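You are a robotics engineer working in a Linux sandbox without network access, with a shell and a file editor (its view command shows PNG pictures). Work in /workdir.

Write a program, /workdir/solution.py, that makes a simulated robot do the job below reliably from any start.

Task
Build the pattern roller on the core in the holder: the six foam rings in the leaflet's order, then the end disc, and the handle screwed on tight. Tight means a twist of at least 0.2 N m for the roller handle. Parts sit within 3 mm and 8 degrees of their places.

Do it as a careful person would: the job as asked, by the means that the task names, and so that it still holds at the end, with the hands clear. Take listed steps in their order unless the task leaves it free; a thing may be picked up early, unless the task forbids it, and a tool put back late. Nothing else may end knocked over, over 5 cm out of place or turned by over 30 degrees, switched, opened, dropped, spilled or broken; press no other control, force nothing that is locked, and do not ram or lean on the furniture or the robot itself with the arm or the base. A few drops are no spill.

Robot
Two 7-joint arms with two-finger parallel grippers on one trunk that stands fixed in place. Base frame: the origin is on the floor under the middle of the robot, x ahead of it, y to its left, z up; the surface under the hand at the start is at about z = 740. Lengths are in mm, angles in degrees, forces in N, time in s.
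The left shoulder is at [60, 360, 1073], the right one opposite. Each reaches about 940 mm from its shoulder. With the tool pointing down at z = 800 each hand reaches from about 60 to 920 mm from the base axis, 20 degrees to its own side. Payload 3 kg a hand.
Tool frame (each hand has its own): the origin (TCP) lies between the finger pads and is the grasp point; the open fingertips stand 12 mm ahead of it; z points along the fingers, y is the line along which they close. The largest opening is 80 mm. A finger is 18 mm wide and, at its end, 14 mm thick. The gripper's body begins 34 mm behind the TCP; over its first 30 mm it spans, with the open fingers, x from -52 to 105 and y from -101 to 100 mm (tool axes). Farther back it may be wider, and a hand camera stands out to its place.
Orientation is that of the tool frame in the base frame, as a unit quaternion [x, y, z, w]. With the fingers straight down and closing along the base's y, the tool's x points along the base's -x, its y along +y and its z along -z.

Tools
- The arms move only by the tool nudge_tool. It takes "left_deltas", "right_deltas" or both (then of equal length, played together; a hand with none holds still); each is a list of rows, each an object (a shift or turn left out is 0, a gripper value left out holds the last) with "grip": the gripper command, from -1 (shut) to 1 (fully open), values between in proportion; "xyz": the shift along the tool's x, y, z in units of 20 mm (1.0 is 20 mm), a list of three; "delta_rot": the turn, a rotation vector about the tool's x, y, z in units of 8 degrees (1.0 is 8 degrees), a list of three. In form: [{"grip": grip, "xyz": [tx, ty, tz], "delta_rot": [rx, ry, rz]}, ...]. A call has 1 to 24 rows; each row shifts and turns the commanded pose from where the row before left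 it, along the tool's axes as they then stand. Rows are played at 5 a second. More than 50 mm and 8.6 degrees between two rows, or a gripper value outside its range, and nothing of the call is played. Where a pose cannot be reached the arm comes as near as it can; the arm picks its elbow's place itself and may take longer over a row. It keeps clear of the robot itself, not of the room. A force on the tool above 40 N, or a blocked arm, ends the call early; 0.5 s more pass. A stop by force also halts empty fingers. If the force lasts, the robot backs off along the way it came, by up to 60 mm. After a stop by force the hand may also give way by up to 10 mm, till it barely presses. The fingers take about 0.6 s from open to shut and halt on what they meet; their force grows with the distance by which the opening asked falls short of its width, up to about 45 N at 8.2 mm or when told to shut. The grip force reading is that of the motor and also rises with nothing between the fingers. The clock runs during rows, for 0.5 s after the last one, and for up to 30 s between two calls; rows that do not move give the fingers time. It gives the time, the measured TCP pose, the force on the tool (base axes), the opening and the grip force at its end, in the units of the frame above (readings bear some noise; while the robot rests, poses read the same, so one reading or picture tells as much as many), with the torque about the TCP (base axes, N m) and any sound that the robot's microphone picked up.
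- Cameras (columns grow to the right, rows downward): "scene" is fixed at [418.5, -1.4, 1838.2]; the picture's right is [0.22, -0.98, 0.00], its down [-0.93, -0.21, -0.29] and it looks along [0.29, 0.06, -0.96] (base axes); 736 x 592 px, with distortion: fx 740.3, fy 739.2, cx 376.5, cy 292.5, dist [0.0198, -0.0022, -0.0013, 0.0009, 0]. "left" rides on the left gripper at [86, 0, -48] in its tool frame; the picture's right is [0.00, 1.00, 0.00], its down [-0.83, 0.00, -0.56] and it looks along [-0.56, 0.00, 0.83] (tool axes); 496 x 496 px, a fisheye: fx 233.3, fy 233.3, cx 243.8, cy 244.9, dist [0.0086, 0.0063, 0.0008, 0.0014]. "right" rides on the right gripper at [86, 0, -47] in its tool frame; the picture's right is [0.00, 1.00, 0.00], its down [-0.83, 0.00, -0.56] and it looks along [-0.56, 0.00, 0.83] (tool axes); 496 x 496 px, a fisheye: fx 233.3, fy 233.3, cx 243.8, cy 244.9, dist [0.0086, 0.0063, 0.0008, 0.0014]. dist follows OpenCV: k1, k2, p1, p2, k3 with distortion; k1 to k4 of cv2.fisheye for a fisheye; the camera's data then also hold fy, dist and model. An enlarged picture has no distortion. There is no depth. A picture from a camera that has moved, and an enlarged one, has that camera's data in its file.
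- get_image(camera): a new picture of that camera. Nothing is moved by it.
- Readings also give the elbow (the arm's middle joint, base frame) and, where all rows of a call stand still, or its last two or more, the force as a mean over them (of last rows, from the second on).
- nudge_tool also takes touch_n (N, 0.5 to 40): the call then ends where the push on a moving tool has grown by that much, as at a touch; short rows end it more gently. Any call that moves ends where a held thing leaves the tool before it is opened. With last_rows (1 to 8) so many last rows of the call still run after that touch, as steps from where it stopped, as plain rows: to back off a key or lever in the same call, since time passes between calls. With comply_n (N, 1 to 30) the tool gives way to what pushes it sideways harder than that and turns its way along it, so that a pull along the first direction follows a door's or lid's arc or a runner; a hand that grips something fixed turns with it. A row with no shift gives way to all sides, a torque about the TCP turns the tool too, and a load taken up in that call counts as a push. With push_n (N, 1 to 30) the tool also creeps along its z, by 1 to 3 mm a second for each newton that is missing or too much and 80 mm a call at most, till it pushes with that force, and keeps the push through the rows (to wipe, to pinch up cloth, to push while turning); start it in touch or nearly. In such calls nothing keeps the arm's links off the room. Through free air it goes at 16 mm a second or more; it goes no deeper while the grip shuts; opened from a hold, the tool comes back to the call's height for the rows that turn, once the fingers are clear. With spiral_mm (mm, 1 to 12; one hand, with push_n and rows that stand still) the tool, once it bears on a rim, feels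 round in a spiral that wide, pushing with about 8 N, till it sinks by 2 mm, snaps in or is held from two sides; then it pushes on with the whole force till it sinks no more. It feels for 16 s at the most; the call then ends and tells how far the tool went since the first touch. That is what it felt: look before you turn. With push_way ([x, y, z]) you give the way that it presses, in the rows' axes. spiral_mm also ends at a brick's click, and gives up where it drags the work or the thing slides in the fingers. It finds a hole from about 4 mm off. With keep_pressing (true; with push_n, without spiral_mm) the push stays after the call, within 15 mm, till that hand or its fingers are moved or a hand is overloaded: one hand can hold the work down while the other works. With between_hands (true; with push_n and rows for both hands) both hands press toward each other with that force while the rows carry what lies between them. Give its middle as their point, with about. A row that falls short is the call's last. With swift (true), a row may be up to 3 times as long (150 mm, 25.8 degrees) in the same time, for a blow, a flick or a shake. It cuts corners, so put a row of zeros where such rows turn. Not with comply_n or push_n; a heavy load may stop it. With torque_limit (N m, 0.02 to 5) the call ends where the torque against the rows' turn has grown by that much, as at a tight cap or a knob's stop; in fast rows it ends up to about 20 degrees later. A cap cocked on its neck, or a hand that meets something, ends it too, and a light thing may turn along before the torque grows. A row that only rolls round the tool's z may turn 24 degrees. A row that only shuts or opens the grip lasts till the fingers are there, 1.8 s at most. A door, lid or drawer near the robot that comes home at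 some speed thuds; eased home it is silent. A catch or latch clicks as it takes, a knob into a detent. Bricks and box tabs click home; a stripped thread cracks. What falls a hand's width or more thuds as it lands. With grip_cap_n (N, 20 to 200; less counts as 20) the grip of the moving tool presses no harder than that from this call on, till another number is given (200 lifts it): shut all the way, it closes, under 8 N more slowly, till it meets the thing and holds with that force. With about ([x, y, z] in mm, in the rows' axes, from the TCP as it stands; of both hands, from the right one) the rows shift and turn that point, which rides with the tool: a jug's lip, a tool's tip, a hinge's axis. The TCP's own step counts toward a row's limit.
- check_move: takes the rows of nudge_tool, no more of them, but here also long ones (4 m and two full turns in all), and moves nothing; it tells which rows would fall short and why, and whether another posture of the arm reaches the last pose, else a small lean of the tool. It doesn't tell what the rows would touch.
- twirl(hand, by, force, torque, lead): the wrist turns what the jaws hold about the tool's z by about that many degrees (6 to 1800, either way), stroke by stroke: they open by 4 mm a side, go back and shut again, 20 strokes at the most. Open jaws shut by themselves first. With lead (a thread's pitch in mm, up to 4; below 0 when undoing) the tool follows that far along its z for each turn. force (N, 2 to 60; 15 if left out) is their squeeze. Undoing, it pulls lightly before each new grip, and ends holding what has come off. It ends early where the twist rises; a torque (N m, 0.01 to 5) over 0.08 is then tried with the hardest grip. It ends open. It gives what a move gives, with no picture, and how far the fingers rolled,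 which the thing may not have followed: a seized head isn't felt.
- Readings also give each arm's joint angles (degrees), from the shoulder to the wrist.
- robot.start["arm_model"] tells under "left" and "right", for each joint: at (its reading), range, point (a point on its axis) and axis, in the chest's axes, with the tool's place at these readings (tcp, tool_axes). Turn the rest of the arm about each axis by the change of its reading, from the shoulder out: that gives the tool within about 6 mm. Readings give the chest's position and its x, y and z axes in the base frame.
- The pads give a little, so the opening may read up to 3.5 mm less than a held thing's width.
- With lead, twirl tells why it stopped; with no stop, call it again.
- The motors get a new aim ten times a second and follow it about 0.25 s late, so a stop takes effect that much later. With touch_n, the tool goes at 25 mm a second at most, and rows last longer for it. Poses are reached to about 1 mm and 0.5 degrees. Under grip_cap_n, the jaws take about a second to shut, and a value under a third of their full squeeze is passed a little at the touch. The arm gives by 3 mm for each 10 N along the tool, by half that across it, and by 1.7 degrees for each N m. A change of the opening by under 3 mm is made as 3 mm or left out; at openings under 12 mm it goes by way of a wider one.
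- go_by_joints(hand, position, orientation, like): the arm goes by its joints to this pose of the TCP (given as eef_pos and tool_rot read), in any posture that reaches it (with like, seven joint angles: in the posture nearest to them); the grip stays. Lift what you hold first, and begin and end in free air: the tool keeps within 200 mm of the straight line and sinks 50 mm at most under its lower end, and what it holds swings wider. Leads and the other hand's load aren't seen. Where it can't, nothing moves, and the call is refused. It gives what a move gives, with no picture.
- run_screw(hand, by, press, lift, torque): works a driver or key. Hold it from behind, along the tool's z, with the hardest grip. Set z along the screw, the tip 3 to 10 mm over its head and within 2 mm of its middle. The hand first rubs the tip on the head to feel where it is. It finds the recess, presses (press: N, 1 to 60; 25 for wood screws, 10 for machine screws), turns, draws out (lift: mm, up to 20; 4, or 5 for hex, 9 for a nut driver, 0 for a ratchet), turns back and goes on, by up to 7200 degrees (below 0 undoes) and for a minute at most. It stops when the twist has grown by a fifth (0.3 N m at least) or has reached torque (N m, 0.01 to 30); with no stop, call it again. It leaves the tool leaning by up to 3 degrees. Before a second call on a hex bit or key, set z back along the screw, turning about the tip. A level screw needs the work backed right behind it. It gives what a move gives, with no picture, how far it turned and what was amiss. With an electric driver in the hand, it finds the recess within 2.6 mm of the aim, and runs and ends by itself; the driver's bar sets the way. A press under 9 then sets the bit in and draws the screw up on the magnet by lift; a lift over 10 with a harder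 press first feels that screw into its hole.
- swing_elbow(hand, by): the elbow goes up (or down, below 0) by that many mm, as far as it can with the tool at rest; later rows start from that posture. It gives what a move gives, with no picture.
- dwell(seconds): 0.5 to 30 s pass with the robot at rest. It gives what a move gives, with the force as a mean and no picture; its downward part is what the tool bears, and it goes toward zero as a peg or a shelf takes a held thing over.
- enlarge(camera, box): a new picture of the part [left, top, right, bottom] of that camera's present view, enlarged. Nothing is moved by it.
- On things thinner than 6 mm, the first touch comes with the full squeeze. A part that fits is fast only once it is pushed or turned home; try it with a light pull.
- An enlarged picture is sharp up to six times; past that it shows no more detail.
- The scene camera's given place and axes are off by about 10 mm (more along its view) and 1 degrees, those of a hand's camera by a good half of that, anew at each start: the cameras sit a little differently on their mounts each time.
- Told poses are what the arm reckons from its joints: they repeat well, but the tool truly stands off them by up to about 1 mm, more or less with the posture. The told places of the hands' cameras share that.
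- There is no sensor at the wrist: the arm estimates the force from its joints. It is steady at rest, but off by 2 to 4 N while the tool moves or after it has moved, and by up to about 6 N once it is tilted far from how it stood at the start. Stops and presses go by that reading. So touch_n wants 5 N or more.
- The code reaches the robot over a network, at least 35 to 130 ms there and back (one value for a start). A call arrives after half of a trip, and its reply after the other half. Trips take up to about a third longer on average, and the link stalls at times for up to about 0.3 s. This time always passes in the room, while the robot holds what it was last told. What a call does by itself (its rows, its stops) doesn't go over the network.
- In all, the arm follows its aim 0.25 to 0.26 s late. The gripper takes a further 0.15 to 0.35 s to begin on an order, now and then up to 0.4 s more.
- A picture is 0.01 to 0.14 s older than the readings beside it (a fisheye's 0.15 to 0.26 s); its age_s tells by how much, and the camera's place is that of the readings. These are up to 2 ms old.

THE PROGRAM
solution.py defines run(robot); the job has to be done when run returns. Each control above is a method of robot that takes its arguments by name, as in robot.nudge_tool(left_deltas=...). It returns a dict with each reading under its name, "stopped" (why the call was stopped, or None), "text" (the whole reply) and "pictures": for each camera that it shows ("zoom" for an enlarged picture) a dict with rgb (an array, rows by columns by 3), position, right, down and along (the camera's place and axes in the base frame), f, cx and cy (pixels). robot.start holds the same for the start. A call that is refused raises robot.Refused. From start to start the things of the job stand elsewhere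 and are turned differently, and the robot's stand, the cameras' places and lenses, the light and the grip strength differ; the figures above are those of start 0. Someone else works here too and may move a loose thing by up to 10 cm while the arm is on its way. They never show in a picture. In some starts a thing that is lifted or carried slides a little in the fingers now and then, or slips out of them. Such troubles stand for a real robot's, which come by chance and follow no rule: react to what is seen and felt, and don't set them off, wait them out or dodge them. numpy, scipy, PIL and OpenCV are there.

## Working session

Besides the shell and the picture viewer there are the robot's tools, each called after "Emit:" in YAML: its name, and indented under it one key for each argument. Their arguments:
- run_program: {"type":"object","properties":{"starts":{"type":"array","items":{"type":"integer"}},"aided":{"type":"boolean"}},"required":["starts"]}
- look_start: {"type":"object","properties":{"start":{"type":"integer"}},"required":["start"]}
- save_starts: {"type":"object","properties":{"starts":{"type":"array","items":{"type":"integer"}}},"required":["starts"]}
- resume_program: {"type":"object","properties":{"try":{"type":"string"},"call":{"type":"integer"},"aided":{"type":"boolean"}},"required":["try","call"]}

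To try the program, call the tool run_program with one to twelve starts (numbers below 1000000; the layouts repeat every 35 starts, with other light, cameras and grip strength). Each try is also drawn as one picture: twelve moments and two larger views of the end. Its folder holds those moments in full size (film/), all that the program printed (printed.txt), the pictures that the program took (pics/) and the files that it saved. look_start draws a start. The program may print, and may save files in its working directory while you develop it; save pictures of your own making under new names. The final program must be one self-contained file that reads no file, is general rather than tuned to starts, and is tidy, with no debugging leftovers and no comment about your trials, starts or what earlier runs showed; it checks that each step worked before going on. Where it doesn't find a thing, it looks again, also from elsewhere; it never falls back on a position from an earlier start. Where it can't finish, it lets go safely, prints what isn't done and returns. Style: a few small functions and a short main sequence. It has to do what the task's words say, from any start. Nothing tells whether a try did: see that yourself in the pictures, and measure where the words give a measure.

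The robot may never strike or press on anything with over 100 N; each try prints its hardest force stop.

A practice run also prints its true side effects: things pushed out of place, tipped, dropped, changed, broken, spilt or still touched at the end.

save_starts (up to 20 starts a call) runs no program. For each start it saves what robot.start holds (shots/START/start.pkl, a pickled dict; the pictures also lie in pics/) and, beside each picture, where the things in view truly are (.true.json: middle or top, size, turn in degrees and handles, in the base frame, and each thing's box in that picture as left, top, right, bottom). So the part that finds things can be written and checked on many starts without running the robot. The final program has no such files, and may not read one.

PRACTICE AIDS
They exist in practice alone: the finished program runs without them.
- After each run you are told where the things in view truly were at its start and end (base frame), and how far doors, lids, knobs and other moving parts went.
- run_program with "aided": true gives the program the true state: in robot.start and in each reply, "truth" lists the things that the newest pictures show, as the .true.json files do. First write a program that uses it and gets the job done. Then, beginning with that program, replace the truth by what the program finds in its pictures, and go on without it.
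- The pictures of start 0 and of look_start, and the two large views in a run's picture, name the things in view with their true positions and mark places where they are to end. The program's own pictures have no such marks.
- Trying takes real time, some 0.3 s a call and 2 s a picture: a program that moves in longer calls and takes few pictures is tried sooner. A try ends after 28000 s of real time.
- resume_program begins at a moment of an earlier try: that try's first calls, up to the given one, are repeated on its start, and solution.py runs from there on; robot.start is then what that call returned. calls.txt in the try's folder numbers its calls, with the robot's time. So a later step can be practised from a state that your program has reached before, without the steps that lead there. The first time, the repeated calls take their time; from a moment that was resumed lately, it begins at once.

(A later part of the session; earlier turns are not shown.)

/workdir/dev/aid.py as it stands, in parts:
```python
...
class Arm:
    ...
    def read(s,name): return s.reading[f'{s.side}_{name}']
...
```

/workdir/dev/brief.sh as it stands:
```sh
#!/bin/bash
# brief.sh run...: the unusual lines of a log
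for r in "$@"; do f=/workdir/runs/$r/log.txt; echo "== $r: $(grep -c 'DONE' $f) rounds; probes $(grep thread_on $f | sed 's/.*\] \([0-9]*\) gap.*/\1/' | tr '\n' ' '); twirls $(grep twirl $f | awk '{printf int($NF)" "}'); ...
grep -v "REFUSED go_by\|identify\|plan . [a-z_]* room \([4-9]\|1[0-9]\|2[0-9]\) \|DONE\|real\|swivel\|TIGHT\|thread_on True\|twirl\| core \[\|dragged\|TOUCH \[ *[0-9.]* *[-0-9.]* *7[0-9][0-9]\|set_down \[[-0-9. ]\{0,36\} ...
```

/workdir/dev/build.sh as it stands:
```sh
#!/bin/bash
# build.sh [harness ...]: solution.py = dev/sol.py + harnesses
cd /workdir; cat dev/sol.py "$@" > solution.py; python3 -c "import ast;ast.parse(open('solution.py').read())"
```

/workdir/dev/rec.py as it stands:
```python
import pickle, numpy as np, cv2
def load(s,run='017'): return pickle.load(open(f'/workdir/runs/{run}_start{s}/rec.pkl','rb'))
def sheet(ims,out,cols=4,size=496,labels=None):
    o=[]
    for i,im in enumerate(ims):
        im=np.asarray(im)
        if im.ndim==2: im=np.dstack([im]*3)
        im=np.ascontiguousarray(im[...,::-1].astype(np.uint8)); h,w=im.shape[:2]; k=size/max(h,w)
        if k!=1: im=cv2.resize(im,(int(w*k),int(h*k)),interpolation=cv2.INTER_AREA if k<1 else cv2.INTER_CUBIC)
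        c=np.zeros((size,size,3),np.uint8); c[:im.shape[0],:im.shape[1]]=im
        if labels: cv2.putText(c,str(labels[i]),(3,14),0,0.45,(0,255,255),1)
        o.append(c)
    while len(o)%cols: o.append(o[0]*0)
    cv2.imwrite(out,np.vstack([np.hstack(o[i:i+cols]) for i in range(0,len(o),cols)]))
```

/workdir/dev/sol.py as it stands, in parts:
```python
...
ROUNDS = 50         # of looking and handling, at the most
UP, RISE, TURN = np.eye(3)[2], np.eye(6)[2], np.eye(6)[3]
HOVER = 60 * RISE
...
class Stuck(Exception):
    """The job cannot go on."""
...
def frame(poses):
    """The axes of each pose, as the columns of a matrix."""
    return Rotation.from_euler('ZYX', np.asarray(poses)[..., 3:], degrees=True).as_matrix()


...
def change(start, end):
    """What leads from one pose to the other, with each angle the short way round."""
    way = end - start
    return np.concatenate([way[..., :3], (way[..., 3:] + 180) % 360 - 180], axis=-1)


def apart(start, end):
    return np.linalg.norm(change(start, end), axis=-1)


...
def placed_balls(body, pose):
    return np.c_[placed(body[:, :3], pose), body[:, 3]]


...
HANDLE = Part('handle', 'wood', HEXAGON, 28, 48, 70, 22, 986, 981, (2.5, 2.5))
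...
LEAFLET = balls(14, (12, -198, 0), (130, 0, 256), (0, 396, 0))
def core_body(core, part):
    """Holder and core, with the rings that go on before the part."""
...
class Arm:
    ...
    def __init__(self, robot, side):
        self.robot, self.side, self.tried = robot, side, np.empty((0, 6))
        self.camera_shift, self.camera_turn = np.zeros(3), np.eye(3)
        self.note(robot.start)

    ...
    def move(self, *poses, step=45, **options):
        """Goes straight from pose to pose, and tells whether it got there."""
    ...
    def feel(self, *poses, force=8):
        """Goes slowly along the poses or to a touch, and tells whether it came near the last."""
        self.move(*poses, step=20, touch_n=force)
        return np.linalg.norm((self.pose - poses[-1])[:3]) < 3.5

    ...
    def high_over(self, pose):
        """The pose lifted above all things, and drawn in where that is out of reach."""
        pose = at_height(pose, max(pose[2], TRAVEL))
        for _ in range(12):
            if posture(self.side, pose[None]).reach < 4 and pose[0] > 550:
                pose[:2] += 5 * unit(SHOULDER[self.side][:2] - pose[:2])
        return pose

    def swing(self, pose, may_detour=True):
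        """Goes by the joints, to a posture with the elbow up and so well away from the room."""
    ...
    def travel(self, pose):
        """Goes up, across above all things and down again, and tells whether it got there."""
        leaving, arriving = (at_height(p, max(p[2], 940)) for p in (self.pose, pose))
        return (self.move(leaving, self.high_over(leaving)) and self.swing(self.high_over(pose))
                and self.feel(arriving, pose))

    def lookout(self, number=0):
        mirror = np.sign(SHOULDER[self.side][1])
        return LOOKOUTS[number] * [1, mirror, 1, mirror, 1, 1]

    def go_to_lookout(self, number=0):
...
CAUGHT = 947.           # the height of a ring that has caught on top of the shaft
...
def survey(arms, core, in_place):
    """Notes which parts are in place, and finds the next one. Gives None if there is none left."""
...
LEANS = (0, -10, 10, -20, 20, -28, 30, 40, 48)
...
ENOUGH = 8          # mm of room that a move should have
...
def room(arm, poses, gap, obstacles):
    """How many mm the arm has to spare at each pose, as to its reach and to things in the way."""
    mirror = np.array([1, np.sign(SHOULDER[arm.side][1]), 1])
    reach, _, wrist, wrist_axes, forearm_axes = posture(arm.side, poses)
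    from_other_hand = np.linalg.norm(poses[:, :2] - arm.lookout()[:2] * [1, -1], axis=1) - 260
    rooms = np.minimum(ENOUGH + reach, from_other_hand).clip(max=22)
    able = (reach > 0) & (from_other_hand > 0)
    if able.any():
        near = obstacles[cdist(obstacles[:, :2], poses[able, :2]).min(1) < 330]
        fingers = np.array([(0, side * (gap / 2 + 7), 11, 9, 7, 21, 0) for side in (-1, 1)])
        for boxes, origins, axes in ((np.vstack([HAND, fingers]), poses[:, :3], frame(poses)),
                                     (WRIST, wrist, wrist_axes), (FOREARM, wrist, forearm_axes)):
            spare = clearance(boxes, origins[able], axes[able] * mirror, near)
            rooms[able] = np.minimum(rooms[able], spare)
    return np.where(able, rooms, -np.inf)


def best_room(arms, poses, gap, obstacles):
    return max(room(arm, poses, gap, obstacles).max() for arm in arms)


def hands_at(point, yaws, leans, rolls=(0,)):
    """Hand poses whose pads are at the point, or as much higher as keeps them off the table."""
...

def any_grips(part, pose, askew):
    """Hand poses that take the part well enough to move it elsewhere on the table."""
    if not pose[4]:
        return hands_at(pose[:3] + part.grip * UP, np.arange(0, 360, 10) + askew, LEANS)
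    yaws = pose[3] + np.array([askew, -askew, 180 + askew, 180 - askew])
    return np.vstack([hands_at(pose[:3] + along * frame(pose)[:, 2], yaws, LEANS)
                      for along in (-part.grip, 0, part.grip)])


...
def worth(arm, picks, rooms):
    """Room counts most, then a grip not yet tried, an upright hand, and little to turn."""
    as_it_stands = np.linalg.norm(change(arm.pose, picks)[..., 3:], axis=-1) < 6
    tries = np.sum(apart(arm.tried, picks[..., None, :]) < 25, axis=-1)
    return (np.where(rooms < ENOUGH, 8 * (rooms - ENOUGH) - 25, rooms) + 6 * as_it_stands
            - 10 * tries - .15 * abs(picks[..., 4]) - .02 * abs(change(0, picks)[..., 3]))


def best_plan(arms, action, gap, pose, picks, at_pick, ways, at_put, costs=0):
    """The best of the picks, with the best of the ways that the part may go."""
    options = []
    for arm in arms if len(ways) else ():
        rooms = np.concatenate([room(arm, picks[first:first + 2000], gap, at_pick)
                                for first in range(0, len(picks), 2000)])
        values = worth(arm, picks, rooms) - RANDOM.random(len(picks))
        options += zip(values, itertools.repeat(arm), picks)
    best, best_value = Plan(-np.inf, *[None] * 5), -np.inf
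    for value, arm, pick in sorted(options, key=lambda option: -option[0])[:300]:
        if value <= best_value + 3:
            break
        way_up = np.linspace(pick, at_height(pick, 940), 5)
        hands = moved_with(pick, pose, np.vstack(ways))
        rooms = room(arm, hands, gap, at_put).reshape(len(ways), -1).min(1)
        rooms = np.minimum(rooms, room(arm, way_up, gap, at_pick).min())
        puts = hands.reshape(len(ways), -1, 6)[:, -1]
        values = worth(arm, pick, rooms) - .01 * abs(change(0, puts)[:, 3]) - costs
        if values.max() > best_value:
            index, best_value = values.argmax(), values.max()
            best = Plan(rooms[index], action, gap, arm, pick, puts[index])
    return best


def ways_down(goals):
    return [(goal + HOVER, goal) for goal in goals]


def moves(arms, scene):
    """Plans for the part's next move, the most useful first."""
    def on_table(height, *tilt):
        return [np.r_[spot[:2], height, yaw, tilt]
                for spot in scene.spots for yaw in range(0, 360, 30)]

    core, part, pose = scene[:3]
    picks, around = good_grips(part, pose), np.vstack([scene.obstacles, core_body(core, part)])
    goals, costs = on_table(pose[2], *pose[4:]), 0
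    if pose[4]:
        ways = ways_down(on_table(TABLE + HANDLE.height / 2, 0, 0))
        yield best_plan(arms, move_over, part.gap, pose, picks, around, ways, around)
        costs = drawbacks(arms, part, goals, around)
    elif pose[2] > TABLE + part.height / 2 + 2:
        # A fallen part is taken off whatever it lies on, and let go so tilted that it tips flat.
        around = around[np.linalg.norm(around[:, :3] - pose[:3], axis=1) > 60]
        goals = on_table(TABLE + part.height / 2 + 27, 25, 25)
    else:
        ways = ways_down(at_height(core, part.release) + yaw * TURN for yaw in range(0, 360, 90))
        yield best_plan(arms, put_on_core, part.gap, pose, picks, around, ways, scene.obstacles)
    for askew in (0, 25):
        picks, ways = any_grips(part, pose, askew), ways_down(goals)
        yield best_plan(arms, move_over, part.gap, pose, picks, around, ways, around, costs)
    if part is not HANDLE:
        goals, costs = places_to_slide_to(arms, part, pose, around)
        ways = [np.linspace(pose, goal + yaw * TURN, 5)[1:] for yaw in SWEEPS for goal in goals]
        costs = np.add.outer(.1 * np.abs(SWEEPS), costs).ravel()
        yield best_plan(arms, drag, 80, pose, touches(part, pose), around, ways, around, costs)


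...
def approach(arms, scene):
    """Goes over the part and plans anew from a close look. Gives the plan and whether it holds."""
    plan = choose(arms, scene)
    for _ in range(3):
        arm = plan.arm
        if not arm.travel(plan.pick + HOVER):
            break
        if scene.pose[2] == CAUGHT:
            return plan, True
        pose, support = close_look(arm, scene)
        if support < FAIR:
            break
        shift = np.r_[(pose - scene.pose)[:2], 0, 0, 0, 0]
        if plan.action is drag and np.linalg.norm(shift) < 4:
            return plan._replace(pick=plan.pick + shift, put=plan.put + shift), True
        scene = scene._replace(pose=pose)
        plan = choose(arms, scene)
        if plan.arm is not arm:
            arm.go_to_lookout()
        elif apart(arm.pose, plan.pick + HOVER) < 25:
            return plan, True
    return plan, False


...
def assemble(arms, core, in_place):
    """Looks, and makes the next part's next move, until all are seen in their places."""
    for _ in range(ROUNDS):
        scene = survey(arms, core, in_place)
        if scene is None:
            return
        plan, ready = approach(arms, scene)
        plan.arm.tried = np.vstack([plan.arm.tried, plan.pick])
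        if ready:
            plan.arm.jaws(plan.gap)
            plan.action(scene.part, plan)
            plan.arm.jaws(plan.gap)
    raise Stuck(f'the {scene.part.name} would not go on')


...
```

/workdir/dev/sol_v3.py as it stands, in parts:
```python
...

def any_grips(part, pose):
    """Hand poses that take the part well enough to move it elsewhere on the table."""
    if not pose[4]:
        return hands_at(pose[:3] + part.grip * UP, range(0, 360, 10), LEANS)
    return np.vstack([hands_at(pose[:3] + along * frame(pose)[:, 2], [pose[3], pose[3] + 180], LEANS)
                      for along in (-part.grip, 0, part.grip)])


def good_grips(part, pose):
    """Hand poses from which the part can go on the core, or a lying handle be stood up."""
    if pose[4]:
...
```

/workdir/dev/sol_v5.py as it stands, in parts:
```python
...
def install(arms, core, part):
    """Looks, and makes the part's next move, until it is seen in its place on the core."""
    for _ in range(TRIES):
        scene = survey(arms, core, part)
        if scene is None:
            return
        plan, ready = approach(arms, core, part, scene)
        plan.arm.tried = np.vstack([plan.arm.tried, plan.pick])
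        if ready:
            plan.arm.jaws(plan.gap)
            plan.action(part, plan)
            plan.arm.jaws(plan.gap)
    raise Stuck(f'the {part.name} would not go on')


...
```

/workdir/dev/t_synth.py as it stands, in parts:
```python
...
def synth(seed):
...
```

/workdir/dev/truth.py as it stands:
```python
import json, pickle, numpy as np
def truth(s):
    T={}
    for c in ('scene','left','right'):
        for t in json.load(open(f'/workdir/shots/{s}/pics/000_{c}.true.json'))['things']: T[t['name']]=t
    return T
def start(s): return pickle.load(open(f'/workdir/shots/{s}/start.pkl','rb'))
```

```bash
cd /workdir; N=14 dev/brief.sh $(cd runs; ls -d 046_*)
```

```text
== 046_start122: 25 rounds; probes 1 1 1 4 4 28 1 3 ; twirls 1130 481 1 ; 0 drags; 26 refused; core err [ 1.1 0.9 -0.4]; 1664 real 1324 s
 663 set_down [ 128.1 -249.1 -41.2 -0.3 -89.7 -0. ] gap 28.9
 721 set_down [ 238.7 -249.7 -41.3 29.3 -89.9 -0.2] gap 28.9
 777 set_down [ 129.5 -250.3 -42.4 -1. -90. 0.1] gap 28.9
 834 set_down [ 129.4 -251.1 -41.5 -1.1 -89.9 0. ] gap 28.9
 890 set_down [ 238.8 -252.6 -41.4 28.8 -89.9 0.1] gap 28.9
 947 set_down [ 127.4 -255. -41.6 -1.3 -89.8 -0. ] gap 28.9
1005 set_down [ 237. -254. -41.8 28. -90.1 -0.3] gap 28.9
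1062 set_down [ 127.1 -254.1 -41.2 -2.6 -90. -0.1] gap 28.9
1120 set_down [ 237.1 -254.6 -41.5 26.5 -89.9 -0.4] gap 28.9
1176 set_down [ 235.9 -255.2 -41.7 25.7 -89.9 -0.1] gap 28.9
1234 set_down [ 233.7 -254. -42.2 25.3 -89.9 -0.1] gap 28.9
1291 set_down [ 123.5 -254.8 -41.7 -5.2 -89.6 -0.1] gap 28.9
1347 set_down [ 123.9 -253.9 -41.8 -5.6 -90. -0.1] gap 28.9
1402 nudge_tool right {'touch_n': 8} -> TOUCH [377.5 104.6 800.2] F [1. 5.1 2.5] 
== 046_start123: 15 rounds; probes 1 5 1 1 1 1 1 1 ; twirls 990 483 42 ; 0 drags; 0 refused; core err [0.4 0.7 0.2];  926 real 824 s
 383 ODD far end disc [ 684.7 -253.7 762. 0. 0. ] sup 0.65 err [-111.3 -271.7 17. 13. ]
 383 ODD far end disc [ 487.5 -328.2 762. 0. 0. ] sup 0.65 err [-308.5 -346.2 17. 13. ]
 410 nudge_tool left {} -> the held thing left the tool [793.3 17.8 986.9] F [1. 0.5 1.4] 
 410 set_down [ -0.7 -0.8 230.5 0.4 -0.2 -0.3] gap 1.3
 418 ODD far end disc [ 685.7 -253.6 762. 0. 0. ] sup 0.65 err [-108.3 -269.6 17. 18. ]
 418 ODD far end disc [ 487.6 -328. 762. 0. 0. ] sup 0.65 err [-306.4 -344. 17. 18. ]
 445 nudge_tool left {} -> the held thing left the tool [ 785. 20.4 1038.8] F [ 0.2 0.5 -0.2] 
 453 ODD far end disc [ 685.5 -254. 762. 0. 0. ] sup 0.65 err [-103.5 -274. 17. 23. ]
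 453 ODD far end disc [ 487.6 -328.1 762. 0. 0. ] sup 0.65 err [-301.4 -348.1 17. 23. ]
 477 nudge_tool right {'touch_n': 8} -> the force on the tool passed its limit at 40 N (the readings are from after the stop) [789.8 21.7 756.9] F [ 1. 0.9 -0.1] 
 608 nudge_tool left {} -> the held thing left the tool [561.2 46.5 941.7] F [ 0.5 -0.3 1.5] 
== 046_start124: 11 rounds; probes 1 1 1 1 1 1 1 1 ; twirls 970 491 8 ; 0 drags; 0 refused; core err [-0.3 -0.1 0.4];  725 real 654 s
 268 ODD far blue ring [1123.1 260.7 766. 0. 0. ] sup 0.65 err [476.1 134.7 17. 37. ]
== 046_start125: 10 rounds; probes 1 1 1 1 1 1 1 4 ; twirls 970 492 42 ; 0 drags; 0 refused; core err [ 1.5 -0.6 0.4];  708 real 618 s
 482 nudge_tool left {'touch_n': 8} -> TOUCH [433.9 -9.3 800.3] F [2.3 0.8 1.4] 
== 046_start126: 13 rounds; probes 4 1 4 1 1 1 1 5 ; twirls 1140 344 2 ; 1 drags; 0 refused; core err [-1.3 -0.8 0.3];  867 real 735 s
== 046_start128: 12 rounds; probes 1 1 1 1 1 1 14 1 ; twirls 980 492 42 ; 0 drags; 1 refused; core err [-0.6 0.2 0.9];  797 real 729 s
 78 take FAILED [-0. 0.1 -0.3 -0.2 -0.3 0.1] gap 0.0
== 046_start129: 12 rounds; probes 1 1 8 1 1 1 1 5 ; twirls 1120 332 8 ; 0 drags; 0 refused; core err [-0.5 0.9 -0.1];  864 real 770 s
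 181 set_down [ 1.8 0.5 -0.3 -0.3 -0. -0.2] gap 52.2
 337 ODD close green ring [709.5 -73.6 766. 0. 0. ] sup 0.65 err [-17.5 -9.6 17. 11. ]
== 046_start132: 10 rounds; probes 1 1 1 1 5 1 1 1 ; twirls 980 482 46 ; 0 drags; 0 refused; core err [1.3 0.2 0.1];  696 real 629 s
== 046_start133: 11 rounds; probes 2 1 1 1 7 1 5 1 ; twirls 970 498 42 ; 0 drags; 1 refused; core err [ 0.3 -0.5 0.4];  841 real 762 s
== 046_start135: 14 rounds; probes 1 1 1 1 1 1 1 3 ; twirls 1130 364 41 ; 0 drags; 0 refused; core err [ 1.1 -0.8 -0.1];  861 real 722 s
 190 take FAILED [-0.1 0.2 -0.5 -0.1 0.2 -0.2] gap 0.0
 441 nudge_tool right {} -> the held thing left the tool [ 626. 80.1 1080.4] F [-0.1 1.6 2.1] 
 441 set_down [ -1. -0.3 324. 0.3 -0. -0.1] gap 34.7
 531 nudge_tool left {} -> the held thing left the tool [674. 246.9 915.5] F [ 0.9 -0.4 -0.2] 
== 046_start136: 12 rounds; probes 1 3 1 1 1 1 1 1 ; twirls 1130 364 2 ; 0 drags; 0 refused; core err [-0.3 1.4 -0.5];  768 real 666 s
== 046_start137: 16 rounds; probes 1 2 1 1 1 1 4 1 ; twirls 1130 370 38 ; 0 drags; 5 refused; core err [-0. -0.3 -0. ]; 1096 real 897 s
 394 set_down [-0.3 -0.3 0.1 -0.1 0.3 -0.2] gap 52.5
 459 approach FAILED purple ring
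 511 set_down [-0.2 0.5 -0.3 0.2 -0. -0. ] gap 52.5
 576 approach FAILED purple ring
 603 ODD close purple ring [799.6 30.5 766. 0. 0. ] sup 0.65 err [ -0.4 0.5 17. -44. ]
 604 ODD far purple ring [800.2 29.8 766. 0. 0. ] sup 0.57 err [ 0.2 -0.2 17. -44. ]
 642 approach FAILED purple ring
```

```bash
cd /workdir && grep -c "^W" tmp/synth.out; grep "^W" tmp/synth.out | awk '{w=$3; k=(w<-90)?"stuck":(w<-8)?"<-8":(w<-3)?"<-3":(w<3)?"<3":"ok"; c[k]++} END{for(k in c) print k,c[k]}'; grep -v "^W" tmp/synth.out | sed 's/ | core | / /; s/ | leaf | / L/; s/ | at | / @/; s/  */ /g' | cut -c1-230
```

```text
200
stuck 2
<-3 4
<3 4
ok 190
real max reach [850. 853. 854. 861. 862. 867. 870. 876.]
8 | yellow ring [710. 150.] L[810. 438. 353.] @[ 835. 162. -110.] | l -4 75 8 > 45 8 drag [-20. -60.] | l 18 5 -16 > 5 -16 drag [-40. -60.] | l 20 340 0 > 750 0 put_ | 14s
12 | handle [660. 150.] L[863. 367. 4.] @[816. 10. -63.] | l -8 -38 -20 > 235 -20 move | r 22 -150 -20 > 0 70 move | l 21 0 0 > 0 0 put_ | 0s
17 | purple ring [710. 150.] L[830. 448. 350.] @[ 873. 143. -172.] | l -5 75 24 > 45 24 drag [-40. -40.] | l 8 145 0 > 145 0 drag [-60. -60.] | l 20 250 10 > 362 10 put_ | 12s
31 | handle [660. 0.] L[873. 241. -3.] @[ 789. -24. -159.] | r -8 20 -20 > 360 -20 move | l 22 -180 -20 > 330 70 move | l 18 0 0 > 30 0 put_ | 0s
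69 | handle [660. 100.] L[886. 442. 353.] @[781. 53. 8.] | r -1 7 -20 > 120 -20 move | l 20 120 -20 > 0 70 move | l 21 0 0 > 0 0 put_ | 0s
70 | handle [660. 200.] L[874. 429. -1.] @[855. 154. -44.] | STUCK | 0s
78 | orange ring [710. 150.] L[831. 449. 351.] @[836. 190. 76.] | l 2 80 12 > 50 12 drag [-20. -60.] | l 8 210 12 > 180 12 drag [-20. -80.] | r 16 260 40 > 514 40 put_ | 20s
89 | handle [710. 100.] L[835. 455. 3.] @[865. 50. -61.] | STUCK | 0s
130 | yellow ring [710. 150.] L[837. 445. 355.] @[882. 154. -57.] | l -3 90 28 > 60 28 drag [-60. -20.] | l 5 265 36 > 265 36 drag [-40. -60.] | l 11 270 10 > 357 10 put_ | 12s
189 | handle [660. 50.] L[819. 374. 2.] @[784. 114. 156.] | l 2 361 -20 > 385 -20 move | l 14 -180 -20 > 0 70 move | l 21 0 0 > 0 0 put_ | 0s
```

```bash
cd /workdir && sed 's/  */ /g; s/np.float64(\([-0-9]*\.[0-9]\)[0-9e-]*)/\1/g' runs/046_start122/log.txt | awk '$1>600 && $1<790 || $1>1340 && $1<1410' | grep -v "identify end\|identify far" | cut -c1-420; echo; sed 's/  */ /g; s/np.float64(\([-0-9]*\.[0-9]\)[0-9e-]*)/\1/g' runs/046_start137/log.txt | awk '$1>405 && $1<720' | grep -v "identify end" | cut -c1-380
```

```text
 601 nudge_tool right {'touch_n': 8} -> TOUCH [ 587.7 -103.1 756.3] F [-1.3 1.1 2.1] 
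 601 set_down [ 0.7 -0.2 0.3 -0.3 0.1 -0.1] gap 29.2
 614 DONE 7 handle
 614 plan r move_over room 22 pick [611, -142, 756, 120, -20, 0] put [484, 105, 798, 120, 70, 0]
 631 identify close handle [ 599.7 -123.8 753. 119.9 -90. ] sup 1.00 err [-0.3 -0.8 0. -0.1]
 631 plan r move_over room 22 pick [611, -144, 756, 120, -20, 0] put [484, 105, 798, 120, 70, 0]
 641 REFUSED go_by_joints {'hand': 'right', 'position': [484.3, 104.9, 1080.0], 'orientation': [0.7, -0.4, 0.4, 0.2], 'like': [64.8, 37.7, 0.0, 75.3, -55.7, 111.0, -54.0]} it found no way there; nothing moved
 643 REFUSED go_by_joints {'hand': 'right', 'position': [484.3, 104.9, 1080.0], 'orientation': [0.7, -0.4, 0.4, 0.2], 'like': [64.8, 37.7, 0.0, 75.3, -55.7, 111.0, -54.0]} it found no way there; nothing moved
 663 set_down [ 128.1 -249.1 -41.2 -0.3 -89.7 -0. ] gap 28.9
 672 DONE 7 handle
 672 plan r move_over room 22 pick [613, -144, 756, 119, -20, 0] put [374, 105, 798, 90, 70, 0]
 690 identify close handle [ 601.4 -125.1 753. 119.4 -90. ] sup 1.00 err [ 0.4 -1.1 0. -0.6]
 690 plan r move_over room 22 pick [613, -145, 756, 119, -20, 0] put [374, 105, 798, 90, 70, 0]
 700 REFUSED go_by_joints {'hand': 'right', 'position': [374.0, 105.3, 1080.0], 'orientation': [0.5, -0.5, 0.4, 0.4], 'like': [67.6, 49.8, 0.0, 51.9, -34.8, 141.3, -36.5]} it found no way there; nothing moved
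 702 REFUSED go_by_joints {'hand': 'right', 'position': [374.0, 105.3, 1080.0], 'orientation': [0.5, -0.5, 0.4, 0.4], 'like': [67.6, 49.8, 0.0, 51.9, -34.8, 141.3, -36.5]} it found no way there; nothing moved
 721 nudge_tool right {'touch_n': 8} -> TOUCH [ 612.7 -144.3 756.7] F [-1.3 -0.1 3.2] 
 721 set_down [ 238.7 -249.7 -41.3 29.3 -89.9 -0.2] gap 28.9
 729 DONE 7 handle
 729 plan r move_over room 22 pick [613, -145, 756, 119, -20, 0] put [484, 105, 798, 120, 70, 0]
 747 identify close handle [ 602.1 -125.1 753. 119.1 -90. ] sup 1.00 err [ 0.1 -1.1 0. 0.1]
 747 plan r move_over room 22 pick [613, -145, 756, 119, -20, 0] put [484, 105, 798, 120, 70, 0]
 756 REFUSED go_by_joints {'hand': 'right', 'position': [484.3, 104.9, 1080.0], 'orientation': [0.7, -0.4, 0.4, 0.2], 'like': [64.8, 37.7, 0.0, 75.3, -55.7, 111.0, -54.0]} it found no way there; nothing moved
 759 REFUSED go_by_joints {'hand': 'right', 'position': [484.3, 104.9, 1080.0], 'orientation': [0.7, -0.4, 0.4, 0.2], 'like': [64.8, 37.7, 0.0, 75.3, -55.7, 111.0, -54.0]} it found no way there; nothing moved
 777 nudge_tool right {'touch_n': 8} -> TOUCH [ 613.8 -145.4 755.6] F [0.8 1. 1.7] 
 777 set_down [ 129.5 -250.3 -42.4 -1. -90. 0.1] gap 28.9
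 786 DONE 7 handle
 786 plan r move_over room 22 pick [614, -145, 756, 119, -20, 0] put [484, 105, 798, 120, 70, 0]
1347 nudge_tool right {'touch_n': 8} -> TOUCH [ 608.2 -149. 756.2] F [-0.4 1.9 0.3] 
1347 set_down [ 123.9 -253.9 -41.8 -5.6 -90. -0.1] gap 28.9
1356 DONE 7 handle
1356 plan r move_over room 22 pick [608, -149, 757, 114, -28, 0] put [377, 104, 798, 30, 62, 0]
1374 identify close handle [ 598.6 -128.3 753. 113.9 -90. ] sup 1.00 err [-0.4 -0.3 0. -0.1]
1374 plan r move_over room 22 pick [608, -150, 757, 114, -28, 0] put [377, 104, 798, 30, 62, 0]
1402 nudge_tool right {'touch_n': 8} -> TOUCH [377.5 104.6 800.2] F [1. 5.1 2.5] 
1402 set_down [ 0.2 0.7 1.8 0.3 0. -0.1] gap 28.9

 423 identify close purple ring [799.7 27.7 749. -44.1 0. ] sup 0.87 err [ 0.7 -1.3 0. 1.9]
 423 plan r put_on_core room 8 pick [799, 26, 757, 80, -28, 0] put [709, 99, 935, 34, -28, 0]
 441 identify close purple ring [798.5 29.3 749. -40.9 0. ] sup 0.90 err [-0.5 0.3 0. 5.1]
 441 plan r put_on_core room 9 pick [798, 27, 757, -90, 48, 0] put [709, 101, 935, 131, 48, 0]
 459 identify close purple ring [799.7 27.7 749. -42.9 0. ] sup 0.88 err [ 0.7 -1.3 0. 3.1]
 459 plan r put_on_core room 8 pick [800, 26, 757, 80, -28, 0] put [709, 99, 935, 33, -28, 0]
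 459 approach FAILED purple ring
 467 identify far purple ring [798.7 27.9 749. -46.2 0. ] sup 0.94 err [-0.3 -1.1 0. -0.2]
 467 DONE 5 purple ring
 467 plan r put_on_core room 9 pick [799, 26, 757, -90, 48, 0] put [708, 101, 935, 136, 48, 0]
 486 identify close purple ring [799.9 27.8 749. -45.3 0. ] sup 0.83 err [ 0.9 -1.2 0. 0.7]
 486 plan r put_on_core room 8 pick [800, 26, 757, -90, 48, 0] put [708, 101, 935, 135, 48, 0]
 494 REFUSED go_by_joints {'hand': 'right', 'position': [708.4, 101.2, 1080.0], 'orientation': [0.8, -0.3, 0.3, 0.1], 'like': [46.2, 54.4, 0.0, 42.5, -48.1, 85.9, -84.1]} it found no way there; nothing moved
 494 REFUSED go_by_joints {'hand': 'right', 'position': [450.0, -400.0, 1160.0], 'orientation': [-0.3, 0.9, 0.0, 0.1], 'like': [-12.1, -37.9, -0.0, 144.9, 17.8, 61.6, -59.1]} it found no way there; nothing moved
 511 set_down [-0.2 0.5 -0.3 0.2 -0. -0. ] gap 52.5
 522 identify far purple ring [799.2 28.8 749. -45.6 0. ] sup 0.95 err [-0.8 -1.2 0. 0.4]
 522 DONE 5 purple ring
 522 plan r put_on_core room 8 pick [799, 27, 757, -90, 48, 0] put [708, 101, 935, 136, 48, 0]
 540 identify close purple ring [ 800.5 28.6 749. -176.2 0. ] sup 0.74 err [ 0.5 -1.4 0. -40.2]
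 540 plan r put_on_core room 9 pick [800, 27, 757, 80, -28, 0] put [709, 100, 935, -14, -28, 0]
 558 identify close purple ring [ 799.3 30.1 749. -215.9 0. ] sup 0.86 err [-0.7 0.1 0. 10.1]
 558 plan r move_over room 9 pick [799, 28, 757, -95, 40, 0] put [488, -10, 757, 1, 40, 0]
 576 identify close purple ring [ 800.2 28.4 749. -225.5 0. ] sup 0.85 err [ 0.2 -1.6 0. 0.5]
 576 plan r put_on_core room 8 pick [800, 27, 757, 80, -28, 0] put [709, 99, 935, 35, -28, 0]
 576 approach FAILED purple ring
 584 identify far purple ring [799.3 29.3 749. -46.2 0. ] sup 0.95 err [-0.7 -0.7 0. -0.2]
 584 DONE 5 purple ring
 584 plan r put_on_core room 8 pick [799, 27, 757, -90, 48, 0] put [708, 101, 935, 136, 48, 0]
 603 ODD close purple ring [799.6 30.5 766. 0. 0. ] sup 0.65 err [ -0.4 0.5 17. -44. ]
 604 ODD far purple ring [800.2 29.8 766. 0. 0. ] sup 0.57 err [ 0.2 -0.2 17. -44. ]
 606 plan r move_over room 15 pick [799, 29, 769, 80, -28, 0] put [485, -12, 778, 50, -3, 25]
 623 identify close purple ring [798.9 29.7 749. -46. 0. ] sup 0.95 err [-1.1 -0.3 0. 0. ]
 623 plan r put_on_core room 8 pick [799, 27, 757, -90, 48, 0] put [708, 101, 935, 136, 48, 0]
 642 identify close purple ring [800.3 28.6 749. -42.5 0. ] sup 0.88 err [ 0.3 -1.4 0. 3.5]
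 642 plan r put_on_core room 8 pick [800, 27, 757, 80, -28, 0] put [709, 99, 935, 32, -28, 0]
 642 approach FAILED purple ring
 649 identify far purple ring [799.5 28.7 749. -45.6 0. ] sup 0.94 err [-0.5 -1.3 0. 0.4]
 649 DONE 5 purple ring
 649 plan r put_on_core room 8 pick [799, 27, 757, -100, 30, 0] put [709, 99, 935, -144, 30, 0]
 668 identify close purple ring [800.1 28.5 749. -43.4 0. ] sup 0.90 err [ 0.1 -1.5 0. 2.6]
 668 plan r put_on_core room 9 pick [800, 27, 757, -100, 30, 0] put [709, 99, 935, -147, 30, 0]
 677 REFUSED go_by_joints {'hand': 'right', 'position': [708.7, 98.8, 1080.0], 'orientation': [0.9, 0.2, 0.2, -0.0], 'like': [35.3, 30.8, 0.0, 84.1, -1.7, 35.0, -176.9]} it found no way there; nothing moved
 700 thread_on True purple ring r lean 30 true off [ 0.3 0.1 0.3 -1.9 0. ] gauge 0.0 probes [0.] 1 gap 52.2
 710 identify far end disc [ 608.5 -217.9 745. 41.2 0. ] sup 0.97 err [-0.5 1.1 0. 0.2]
 710 identify far end disc [ 608.9 -219.5 745. -49. 0. ] sup 1.00 err [-0.1 -0.5 0. 0. ]
 710 DONE 6 end disc
 710 plan r put_on_core room 22 pick [609, -220, 755, -30, 10, 0] put [710, 100, 951, -161, 10, 0]
```

```bash
cd /workdir && sed 's/  */ /g' runs/046_start123/log.txt | awk '$1>450 && $1<530' | grep -v "identify end\|ODD" | cut -c1-250; python3 - <<'E'
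import pickle
R=pickle.load(open('/workdir/runs/046_start123/replies.pkl','rb'))
for r in R:
    if 468<r[0]<482: print(r[:5],[(k[6:],v) for k,v in r[6].items() if k.startswith(r[2]) and any(w in k for w in ('eef','contact','gap','joint a'))],r[6]['stopped'])
E
for r in 128 135; do sed 's/  */ /g' runs/046_start$r/log.txt | grep -B2 -A3 "take FAILED" | cut -c1-150; done
```

```text
 453 identify far end disc [789.8 20.2 745. 66.8 0. ] sup 0.91 err [ 0.8 0.2 0. -0.2]
 453 identify far end disc [787.4 20.9 745. 65.1 0. ] sup 0.79 err [-1.6 0.9 0. -1.9]
 453 DONE 6 end disc
 453 plan r put_on_core room 20 pick [789, 20, 756, 40, -20, 0] put [689, -149, 952, -27, -20, 0]
 472 identify close end disc [790.6 22.4 745. 64.5 0. ] sup 0.93 err [ 1.6 2.4 0. -2.5]
 472 plan r put_on_core room 21 pick [790, 22, 756, 40, -20, 0] put [689, -149, 952, -24, -20, 0]
 477 nudge_tool right {'touch_n': 8} -> the force on the tool passed its limit at 40 N (the readings are from after the stop) [789.8 21.7 756.9] F [ 1. 0.9 -0.1] 
 497 thread_on True end disc r lean -20 true off [-0.8 0.5 -0.2 2.2 0. ] gauge 0.0 probes [0.] 1 gap 45.5
 506 identify far handle [ 697.6 -256.7 753. 245. -90. ] sup 0.62 err [-1.4 3.3 0. 2. ]
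 506 identify far handle [ 699.2 -258.7 753. 243.5 -90. ] sup 1.00 err [0.2 1.3 0. 0.5]
 506 DONE 7 handle
 506 plan r move_over room 22 pick [699, -259, 756, 64, 0, 0] put [542, 46, 756, 0, 0, 0]
 523 identify close handle [ 700.5 -257. 753. 243.5 -90. ] sup 0.97 err [1.5 3. 0. 0.5]
 523 plan r move_over room 22 pick [700, -257, 756, 63, 0, 0] put [542, 46, 756, 0, 0, 0]
(471.9, 'nudge_tool', 'right', {'touch_n': 8}, 15) [('eef_pos', [789.0, 20.0, 817.3]), ('contact_force', [-0.5, 0.5, 1.9]), ('finger_gap', 79.9), ('joint angles', [26.3, 61.1, 1.3, 66.8, 6.2, 32.8, -17.6])] None
(473.1, 'nudge_tool', 'right', {}, 1) [('eef_pos', [789.1, 19.9, 817.5]), ('contact_force', [-0.5, 0.5, 1.8]), ('finger_gap', 68.0), ('joint angles', [26.3, 61.1, 1.3, 66.8, 6.2, 32.8, -17.6])] None
(476.6, 'nudge_tool', 'right', {'touch_n': 8}, 6) [('eef_pos', [789.8, 21.7, 756.9]), ('contact_force', [1.0, 0.9, -0.1]), ('finger_gap', 68.0), ('joint angles', [26.1, 69.5, 1.8, 60.6, 5.9, 30.7, -18.2])] stopped in row 6 (right hand): the force on the tool passed its limit at 40 N (the readings are from after the stop); the commanded pose is now the measured one
(478.4, 'nudge_tool', 'right', {}, 1) [('eef_pos', [789.7, 21.5, 756.8]), ('contact_force', [0.8, 0.3, 0.1]), ('finger_gap', 45.5), ('joint angles', [26.1, 69.4, 1.8, 60.7, 5.9, 30.6, -18.3])] None
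(481.0, 'nudge_tool', 'right', {}, 10) [('eef_pos', [789.5, 21.8, 1081.0]), ('contact_force', [-1.1, -0.1, 0.3]), ('finger_gap', 45.5), ('joint angles', [25.7, 43.9, 1.8, 57.8, 3.9, 58.8, -14.8])] None
 72 identify close red ring [ 614.9 -284.8 749. -0.8 0. ] sup 0.91 err [-0.1 1.2 0. -0.8]
 72 plan r put_on_core room 22 pick [615, -285, 755, 10, 10, 0] put [660, -50, 933, 12, 10, 0]
 78 take FAILED [-0. 0.1 -0.3 -0.2 -0.3 0.1] gap 0.0
 86 identify far red ring [ 559.3 -215.7 749. -80.6 0. ] sup 0.95 err [-1.7 0.3 0. 2.4]
 86 identify far red ring [ 559.7 -216.6 749. 6. 0. ] sup 0.93 err [-1.3 -0.6 0. -1. ]
 86 DONE 0 red ring
 183 identify close yellow ring [552.1 182.8 749. 4.4 0. ] sup 0.93 err [0.1 0.8 0. 0.4]
 183 plan l put_on_core room 22 pick [553, 183, 755, 0, 10, 0] put [712, 99, 933, -5, 10, 0]
 190 take FAILED [-0.1 0.2 -0.5 -0.1 0.2 -0.2] gap 0.0
 199 identify far yellow ring [578.5 268.2 749. 5.1 0. ] sup 0.96 err [ 0.5 -0.8 0. 1.1]
 199 identify far yellow ring [578.5 263.9 749. 4.3 0. ] sup 0.99 err [ 0.5 -5.1 0. 0.3]
 199 DONE 2 yellow ring
```

```bash
cd /workdir && cat > tmp/t20.py <<'E'
import sys; sys.path.insert(0,'dev')
from t_synth import *
def rooms(core,L,pose):
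    around=np.vstack([placed_balls(LEAFLET,L),core_body(core,HANDLE)]); out=[]
    ax=frame(pose)[:,2]
    for askews,gap,alongs,rolls in (((0,),48,(-22,0,22),(0,)),((25,-25),48,(-22,0,22),(0,)),((90,),80,(0,),(0,)),((80,100),80,(0,),(0,)),((45,-45),80,(-15,0,15),(0,)),((0,25,-25),48,(-22,0,22),(-15,15)),((0,25,-25),48,(-22,0,22),(-30,30))):
        yaws=[pose[3]+a+b for a in askews for b in (0,180)]
        h=np.vstack([hands_at(pose[:3]+al*ax,yaws,LEANS,rolls) for al in alongs])
        if rolls[0]: h[:,2]=np.maximum(h[:,2],742+12+(gap/2+14)*np.sin(np.radians(abs(h[:,5]))))
        out.append(best_room(arms,h,gap,around))
    return np.array(out)
if __name__=='__main__':
  for s in (12,31,69,70,89,189):
    core,L,bare,P=synth(s); print(s,core[:2],P[7][[0,1,3]],rooms(core,L,P[7]))
  # handles at the places where any part was seen
  R=[]
  for s in range(1000,1400):
    core,L,bare,P=synth(s); r=rooms(core,L,P[7]); R.append(r)
  R=np.array(R); hard=R[R[:,:2].max(1)<4]; print(len(hard)); print(hard)
E
python3 tmp/t20.py
```

```text
12 [660. 150.] [816.  10. -63.] [-14.  -8.  21.  20.  17.  22.  22.]
31 [660.   0.] [ 789.  -24. -159.] [ -8. -28. -36.  13.  -5.   9.  22.]
69 [660. 100.] [781.  53.   8.] [ -1.  -5. -19.  17.   2.  10.  22.]
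70 [660. 200.] [855. 154. -44.] [-20. -16.  -5. -24.  -5.  -6.  13.]
89 [710. 100.] [865.  50. -61.] [-41. -61. -inf -54. -66. -23.   4.]
189 [660.  50.] [784. 114. 156.] [-16.   2.  21.  20.   1.  22.  22.]
6
[[ -4.   3. -32. -22.  -1.  -1.  -3.]
 [ -4. -11. -22.  -2.   9.  17.  21.]
 [-15.  -2.  22.  22.  13.  17.  20.]
 [ -5. -22. -inf -inf -18.   5.  12.]
 [-21.  -1. -80. -61.   9.  11.  13.]
 [-40.  -9. -15.  -8.   4.  14.  22.]]
```

```bash
cd /workdir && python3 - <<'E'
s=open('dev/sol.py').read()
def rep(a,b):
    global s
    assert s.count(a)==1,(s.count(a),a); s=s.replace(a,b)
# the other hand
rep('''    from_other_hand = np.linalg.norm(poses[:, :2] - arm.lookout()[:2] * [1, -1], axis=1) - 260
''','''    other_hand = arm.lookout()[None, :2] * [1, -1]
    from_other_hand = np.minimum(*(cdist(other_hand, at[:, :2])[0] for at in (poses, wrist))) - 260
''')
# failures are remembered
rep('''        return (self.move(leaving, self.high_over(leaving)) and self.swing(self.high_over(pose))
                and self.feel(arriving, pose))
''','''        return (self.move(leaving, self.high_over(leaving)) and self.swing(self.high_over(pose))
                and self.feel(arriving, pose))

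    def tries(self, poses):
        """How often the hand has been sent to about each of the poses for the present part."""
        return np.sum(apart(np.reshape(self.tried, (-1, 6)), poses[..., None, :]) < 25, axis=-1)
''')
rep("self.robot, self.side, self.tried = robot, side, np.empty((0, 6))","self.robot, self.side, self.tried = robot, side, []")
rep('''    tries = np.sum(apart(arm.tried, picks[..., None, :]) < 25, axis=-1)
    return (np.where(rooms < ENOUGH, 8 * (rooms - ENOUGH) - 25, rooms) + 6 * as_it_stands
            - 10 * tries - .15 * abs(picks[..., 4]) - .02 * abs(change(0, picks)[..., 3]))
''','''    effort = 10 * arm.tries(picks) + .15 * abs(picks[..., 4]) + .02 * abs(change(0, picks)[..., 3])
    return np.where(rooms < ENOUGH, 8 * (rooms - ENOUGH) - 25, rooms) + 6 * as_it_stands - effort
''')
rep('''        values = worth(arm, pick, rooms) - .01 * abs(change(0, puts)[:, 3]) - costs
''','''        effort = 10 * arm.tries(puts) + .01 * abs(change(0, puts)[:, 3])
        values = worth(arm, pick, rooms) - effort - costs
''')
rep('''    for _ in range(ROUNDS):
        scene = survey(arms, core, in_place)
        if scene is None:
            return
        plan, ready = approach(arms, scene)
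        plan.arm.tried = np.vstack([plan.arm.tried, plan.pick])
''','''    part = None
    for _ in range(ROUNDS):
        scene = survey(arms, core, in_place)
        if scene is None:
            return
        for arm in arms if scene.part is not part else ():
            arm.tried.clear()
        part = scene.part
        plan, ready = approach(arms, scene)
        plan.arm.tried += [plan.pick, plan.put]
''')
rep("            plan.action(scene.part, plan)","            plan.action(part, plan)")
rep("raise Stuck(f'the {scene.part.name} would not go on')","raise Stuck(f'the {part.name} would not go on')")
# bounded re-planning
rep('''    for _ in range(3):
        arm = plan.arm
        if not arm.travel(plan.pick + HOVER):
            break
        if scene.pose[2] == CAUGHT:
''','''    for looks_left in (2, 1, 0):
        arm = plan.arm
        if not arm.travel(plan.pick + HOVER):
            break
        if not looks_left or scene.pose[2] == CAUGHT:
''')
# rolled grips
rep('''def any_grips(part, pose, askew):
    """Hand poses that take the part well enough to move it elsewhere on the table."""
    if not pose[4]:
        return hands_at(pose[:3] + part.grip * UP, np.arange(0, 360, 10) + askew, LEANS)
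    yaws = pose[3] + np.array([askew, -askew, 180 + askew, 180 - askew])
    return np.vstack([hands_at(pose[:3] + along * frame(pose)[:, 2], yaws, LEANS)
                      for along in (-part.grip, 0, part.grip)])
''','''def any_grips(part, pose):
    """Sets of hand poses, the surest first, that take the part well enough to move it aside."""
    if not pose[4]:
        yield hands_at(pose[:3] + part.grip * UP, range(0, 360, 5), LEANS)
        return
    for roll, askew in itertools.product((0, 15), (0, 25)):
        middle, yaws = pose[:3] + .6 * roll * UP, pose[3] + np.add.outer((0, 180), (askew, -askew))
        yield np.vstack([hands_at(middle + along * frame(pose)[:, 2], yaws.flat, LEANS, {roll, -roll})
                         for along in (-part.grip, 0, part.grip)])
''')
rep('''    for askew in (0, 25):
        picks, ways = any_grips(part, pose, askew), ways_down(goals)
        yield best_plan(arms, move_over, part.gap, pose, picks, around, ways, around, costs)
''','''    for picks in any_grips(part, pose):
        ways = ways_down(goals)
        yield best_plan(arms, move_over, part.gap, pose, picks, around, ways, around, costs)
''')
open('dev/sol.py','w').write(s)
E
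awk 'length>100' dev/sol.py; python3 dev/t_plan.py 2>&1 | sed 's/ | core | / /; s/ | at | / @/; s/  */ /g' | cut -c1-200; for s in 12 31 69 70 89 189; do python3 dev/t_synth.py $s $((s+1)) | tail -n +2 | sed 's/  */ /g' | cut -c1-200; done
```

```text
        yield np.vstack([hands_at(middle + along * frame(pose)[:, 2], yaws.flat, LEANS, {roll, -roll})
0 | purple ring [710. 50.] @[853. 46. 41.] | l 10 70 36 > 70 36 drag [ 0. 60.] | l 8 125 40 > 354 40 move | l 18 0 0 > 360 0 put_ | 6s
0 | handle [710. 50.] @[625. 51. 60.] | r 9 60 -20 > 0 70 move | l 22 0 0 > 0 0 put_ | 0s
3 | handle [660. 150.] @[659. 259. 82.] | l 21 262 0 > 360 0 move | l 22 -180 -20 > 0 70 move | l 21 0 0 > 0 0 put_ | 0s
4 | end disc [660. 50.] @[836. 25. 165.] | l 9 100 48 > 205 48 put_ | 0s
5 | orange ring [660. 100.] @[747. 139. 173.] | l 22 10 16 > 10 16 drag [-40. 60.] | l 20 280 0 > 377 0 put_ | 8s
5 | handle [660. 100.] @[830. 178. 111.] | l 7 86 10 > 125 10 move | l 22 150 -20 > 0 70 move | l 21 0 0 > 0 0 put_ | 0s
6 | end disc [710. 150.] @[818. 90. -98.] | l 17 235 44 > 235 44 drag [-40. -60.] | l 22 50 -20 > 418 -20 put_ | 5s
6 | handle [710. 150.] @[768. 244. -40.] | l 17 -65 -20 > 125 -20 move | l 22 150 -20 > 0 70 move | l 21 0 0 > 0 0 put_ | 0s
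7 | handle [660. 0.] @[578. 248. -56.] | l 20 -56 10 > 210 10 move | r 22 -150 -20 > 0 70 move | l 19 0 0 > 0 0 put_ | 0s
8 | yellow ring [710. 50.] @[827. 78. 101.] | l 14 345 -20 > 345 -20 drag [20. 60.] | l 11 0 -20 > -11 -20 put_ | 5s
8 | handle [710. 50.] @[791. 170. 133.] | l 18 313 -10 > 390 -10 move | r 22 -150 -20 > 0 70 move | l 22 0 0 > 0 0 put_ | 0s
9 | purple ring [710. 0.] @[ 921. -234. -112.] | r 9 10 -28 > 392 -28 put_ | 0s
10 | handle [660. 100.] @[591. 189. -2.] | l 17 -2 0 > 120 0 move | l 22 120 -20 > 0 70 move | l 21 0 0 > 0 0 put_ | 0s
11 | orange ring [710. -50.] @[814. -17. -63.] | l 10 200 8 > 190 8 drag [-40. 40.] | l 9 10 0 > 353 0 put_ | 8s
12 | green ring [710. 100.] @[796. 81. -92.] | r 11 355 -12 > 355 -12 drag [ 0. -80.] | r 20 70 -20 > 342 -20 put_ | 7s
12 | handle [710. 100.] @[ 680. 182. -180.] | r 8 -180 40 > 120 40 move | l 20 120 -20 > 0 70 move | l 18 0 0 > 0 0 put_ | 0s
15 | purple ring [710. 50.] @[800. 96. 87.] | l 19 5 8 > 5 8 drag [-60. 60.] | l 22 290 0 > 383 0 put_ | 9s
15 | handle [710. 50.] @[662. 203. 94.] | l 22 274 0 > 330 0 move | l 22 150 -20 > 0 70 move | l 21 0 0 > 0 0 put_ | 0s
16 | green ring [ 660. -100.] @[727. -51. -92.] | l 18 5 0 > 5 0 drag [ 0. 20.] | l 14 0 0 > 362 0 put_ | 14s
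16 | handle [ 660. -100.] @[576. 83. -74.] | r 19 106 0 > 330 0 move | r 22 150 -20 > 0 70 move | r 20 0 0 > 0 0 put_ | 0s
17 | handle [690. 50.] @[ 719. -346. -123.] | r 21 57 0 > 300 0 move | r 20 120 -20 > 300 70 move | l 22 0 0 > 330 0 put_ | 0s
18 | handle [ 690. -150.] @[ 699. -259. -117.] | r 22 63 0 > 330 0 move | l 22 150 -20 > 0 70 move | r 20 0 0 > 0 0 put_ | 0s
19 | yellow ring [660. 0.] @[ 861. -29. -149.] | r 9 240 40 > 659 40 put_ | 0s
19 | handle [660. 0.] @[535. 247. -36.] | l 22 -36 10 > 240 10 move | r 18 -120 -28 > 30 62 move | l 18 0 0 > -30 0 put_ | 0s
21 | blue ring [660. 150.] @[ 739. 131. -117.] | l 22 30 28 > 40 28 drag [20. 20.] | l 17 50 30 > 337 30 put_ | 9s
22 | end disc [660. 200.] @[ 893. 142. -107.] | l 11 205 60 > 205 60 drag [-60. -60.] | l 17 40 -28 > 417 -28 put_ | 6s
23 | handle [660. -50.] @[ 817. -69. -142.] | r 8 -117 48 > 145 48 move | l 20 120 -20 > 0 70 move | r 22 0 0 > 0 0 put_ | 0s
24 | handle [660. 100.] @[670. 252. 142.] | l 22 322 0 > 360 0 move | l 22 -180 -20 > 0 70 move | l 21 0 0 > 0 0 put_ | 0s
25 | purple ring [710. 150.] @[895. 145. -30.] | l -3 85 28 > 55 28 drag [-60. -20.] | l 8 240 52 > 240 52 drag [-60. -60.] | l 13 270 10 > 330 10 put_ | 13s
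26 | orange ring [710. 50.] @[867. -19. -73.] | r 15 10 -32 > 20 -32 drag [-20. 20.] | r 11 20 -28 > 353 -28 put_ | 5s
28 | handle [660. 0.] @[641. 164. 105.] | l 22 285 0 > 330 0 move | l 22 150 -20 > 330 70 move | l 18 0 0 > 30 0 put_ | 0s
29 | purple ring [760. 50.] @[840. 13. 1.] | r 12 345 -12 > 345 -12 drag [ 0. -80.] | r 20 50 -20 > 49 -20 put_ | 5s
29 | handle [760. 50.] @[ 837. 211. -169.] | l 20 11 0 > 390 0 move | l 22 -150 -20 > 0 70 move | l 17 0 0 > 0 0 put_ | 0s
30 | handle [710. 100.] @[675. 247. 69.] | l 20 69 0 > 210 0 move | r 22 -150 -20 > 0 70 move | l 21 0 0 > 0 0 put_ | 0s
32 | purple ring [710. 100.] @[ 799. 29. -136.] | r 8 270 48 > 496 48 put_ | 0s
32 | handle [710. 100.] @[552. 106. 154.] | r 20 334 0 > 330 0 move | l 22 150 -20 > 0 70 move | l 18 0 0 > 0 0 put_ | 0s
33 | handle [710. 150.] @[634. 400. 134.] | l 22 314 10 > 360 10 move | r 22 -180 -20 > 0 70 move | l 21 0 0 > 0 0 put_ | 0s
34 | handle [660. 50.] @[430. 243. 3.] | l 22 3 20 > 240 20 move | r 18 -120 -28 > 0 62 move | l 22 0 0 > 0 0 put_ | 0s
112.37642574310303
184.12 MB
W 12 13
W 31 6
W 69 9
70 | handle | core | [660. 200.] | leaf | [874. 429. -1.] | at | [855. 154. -44.] | l -5 -18 -10 > 265 -10 move | r 19 -120 -20 > 0 70 move | l 21 0 0 > 0 0 put_ | 0s
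W 70 -5
89 | handle | core | [710. 100.] | leaf | [835. 455. 3.] | at | [865. 50. -61.] | STUCK | 0s
W 89 -99
W 189 13
```

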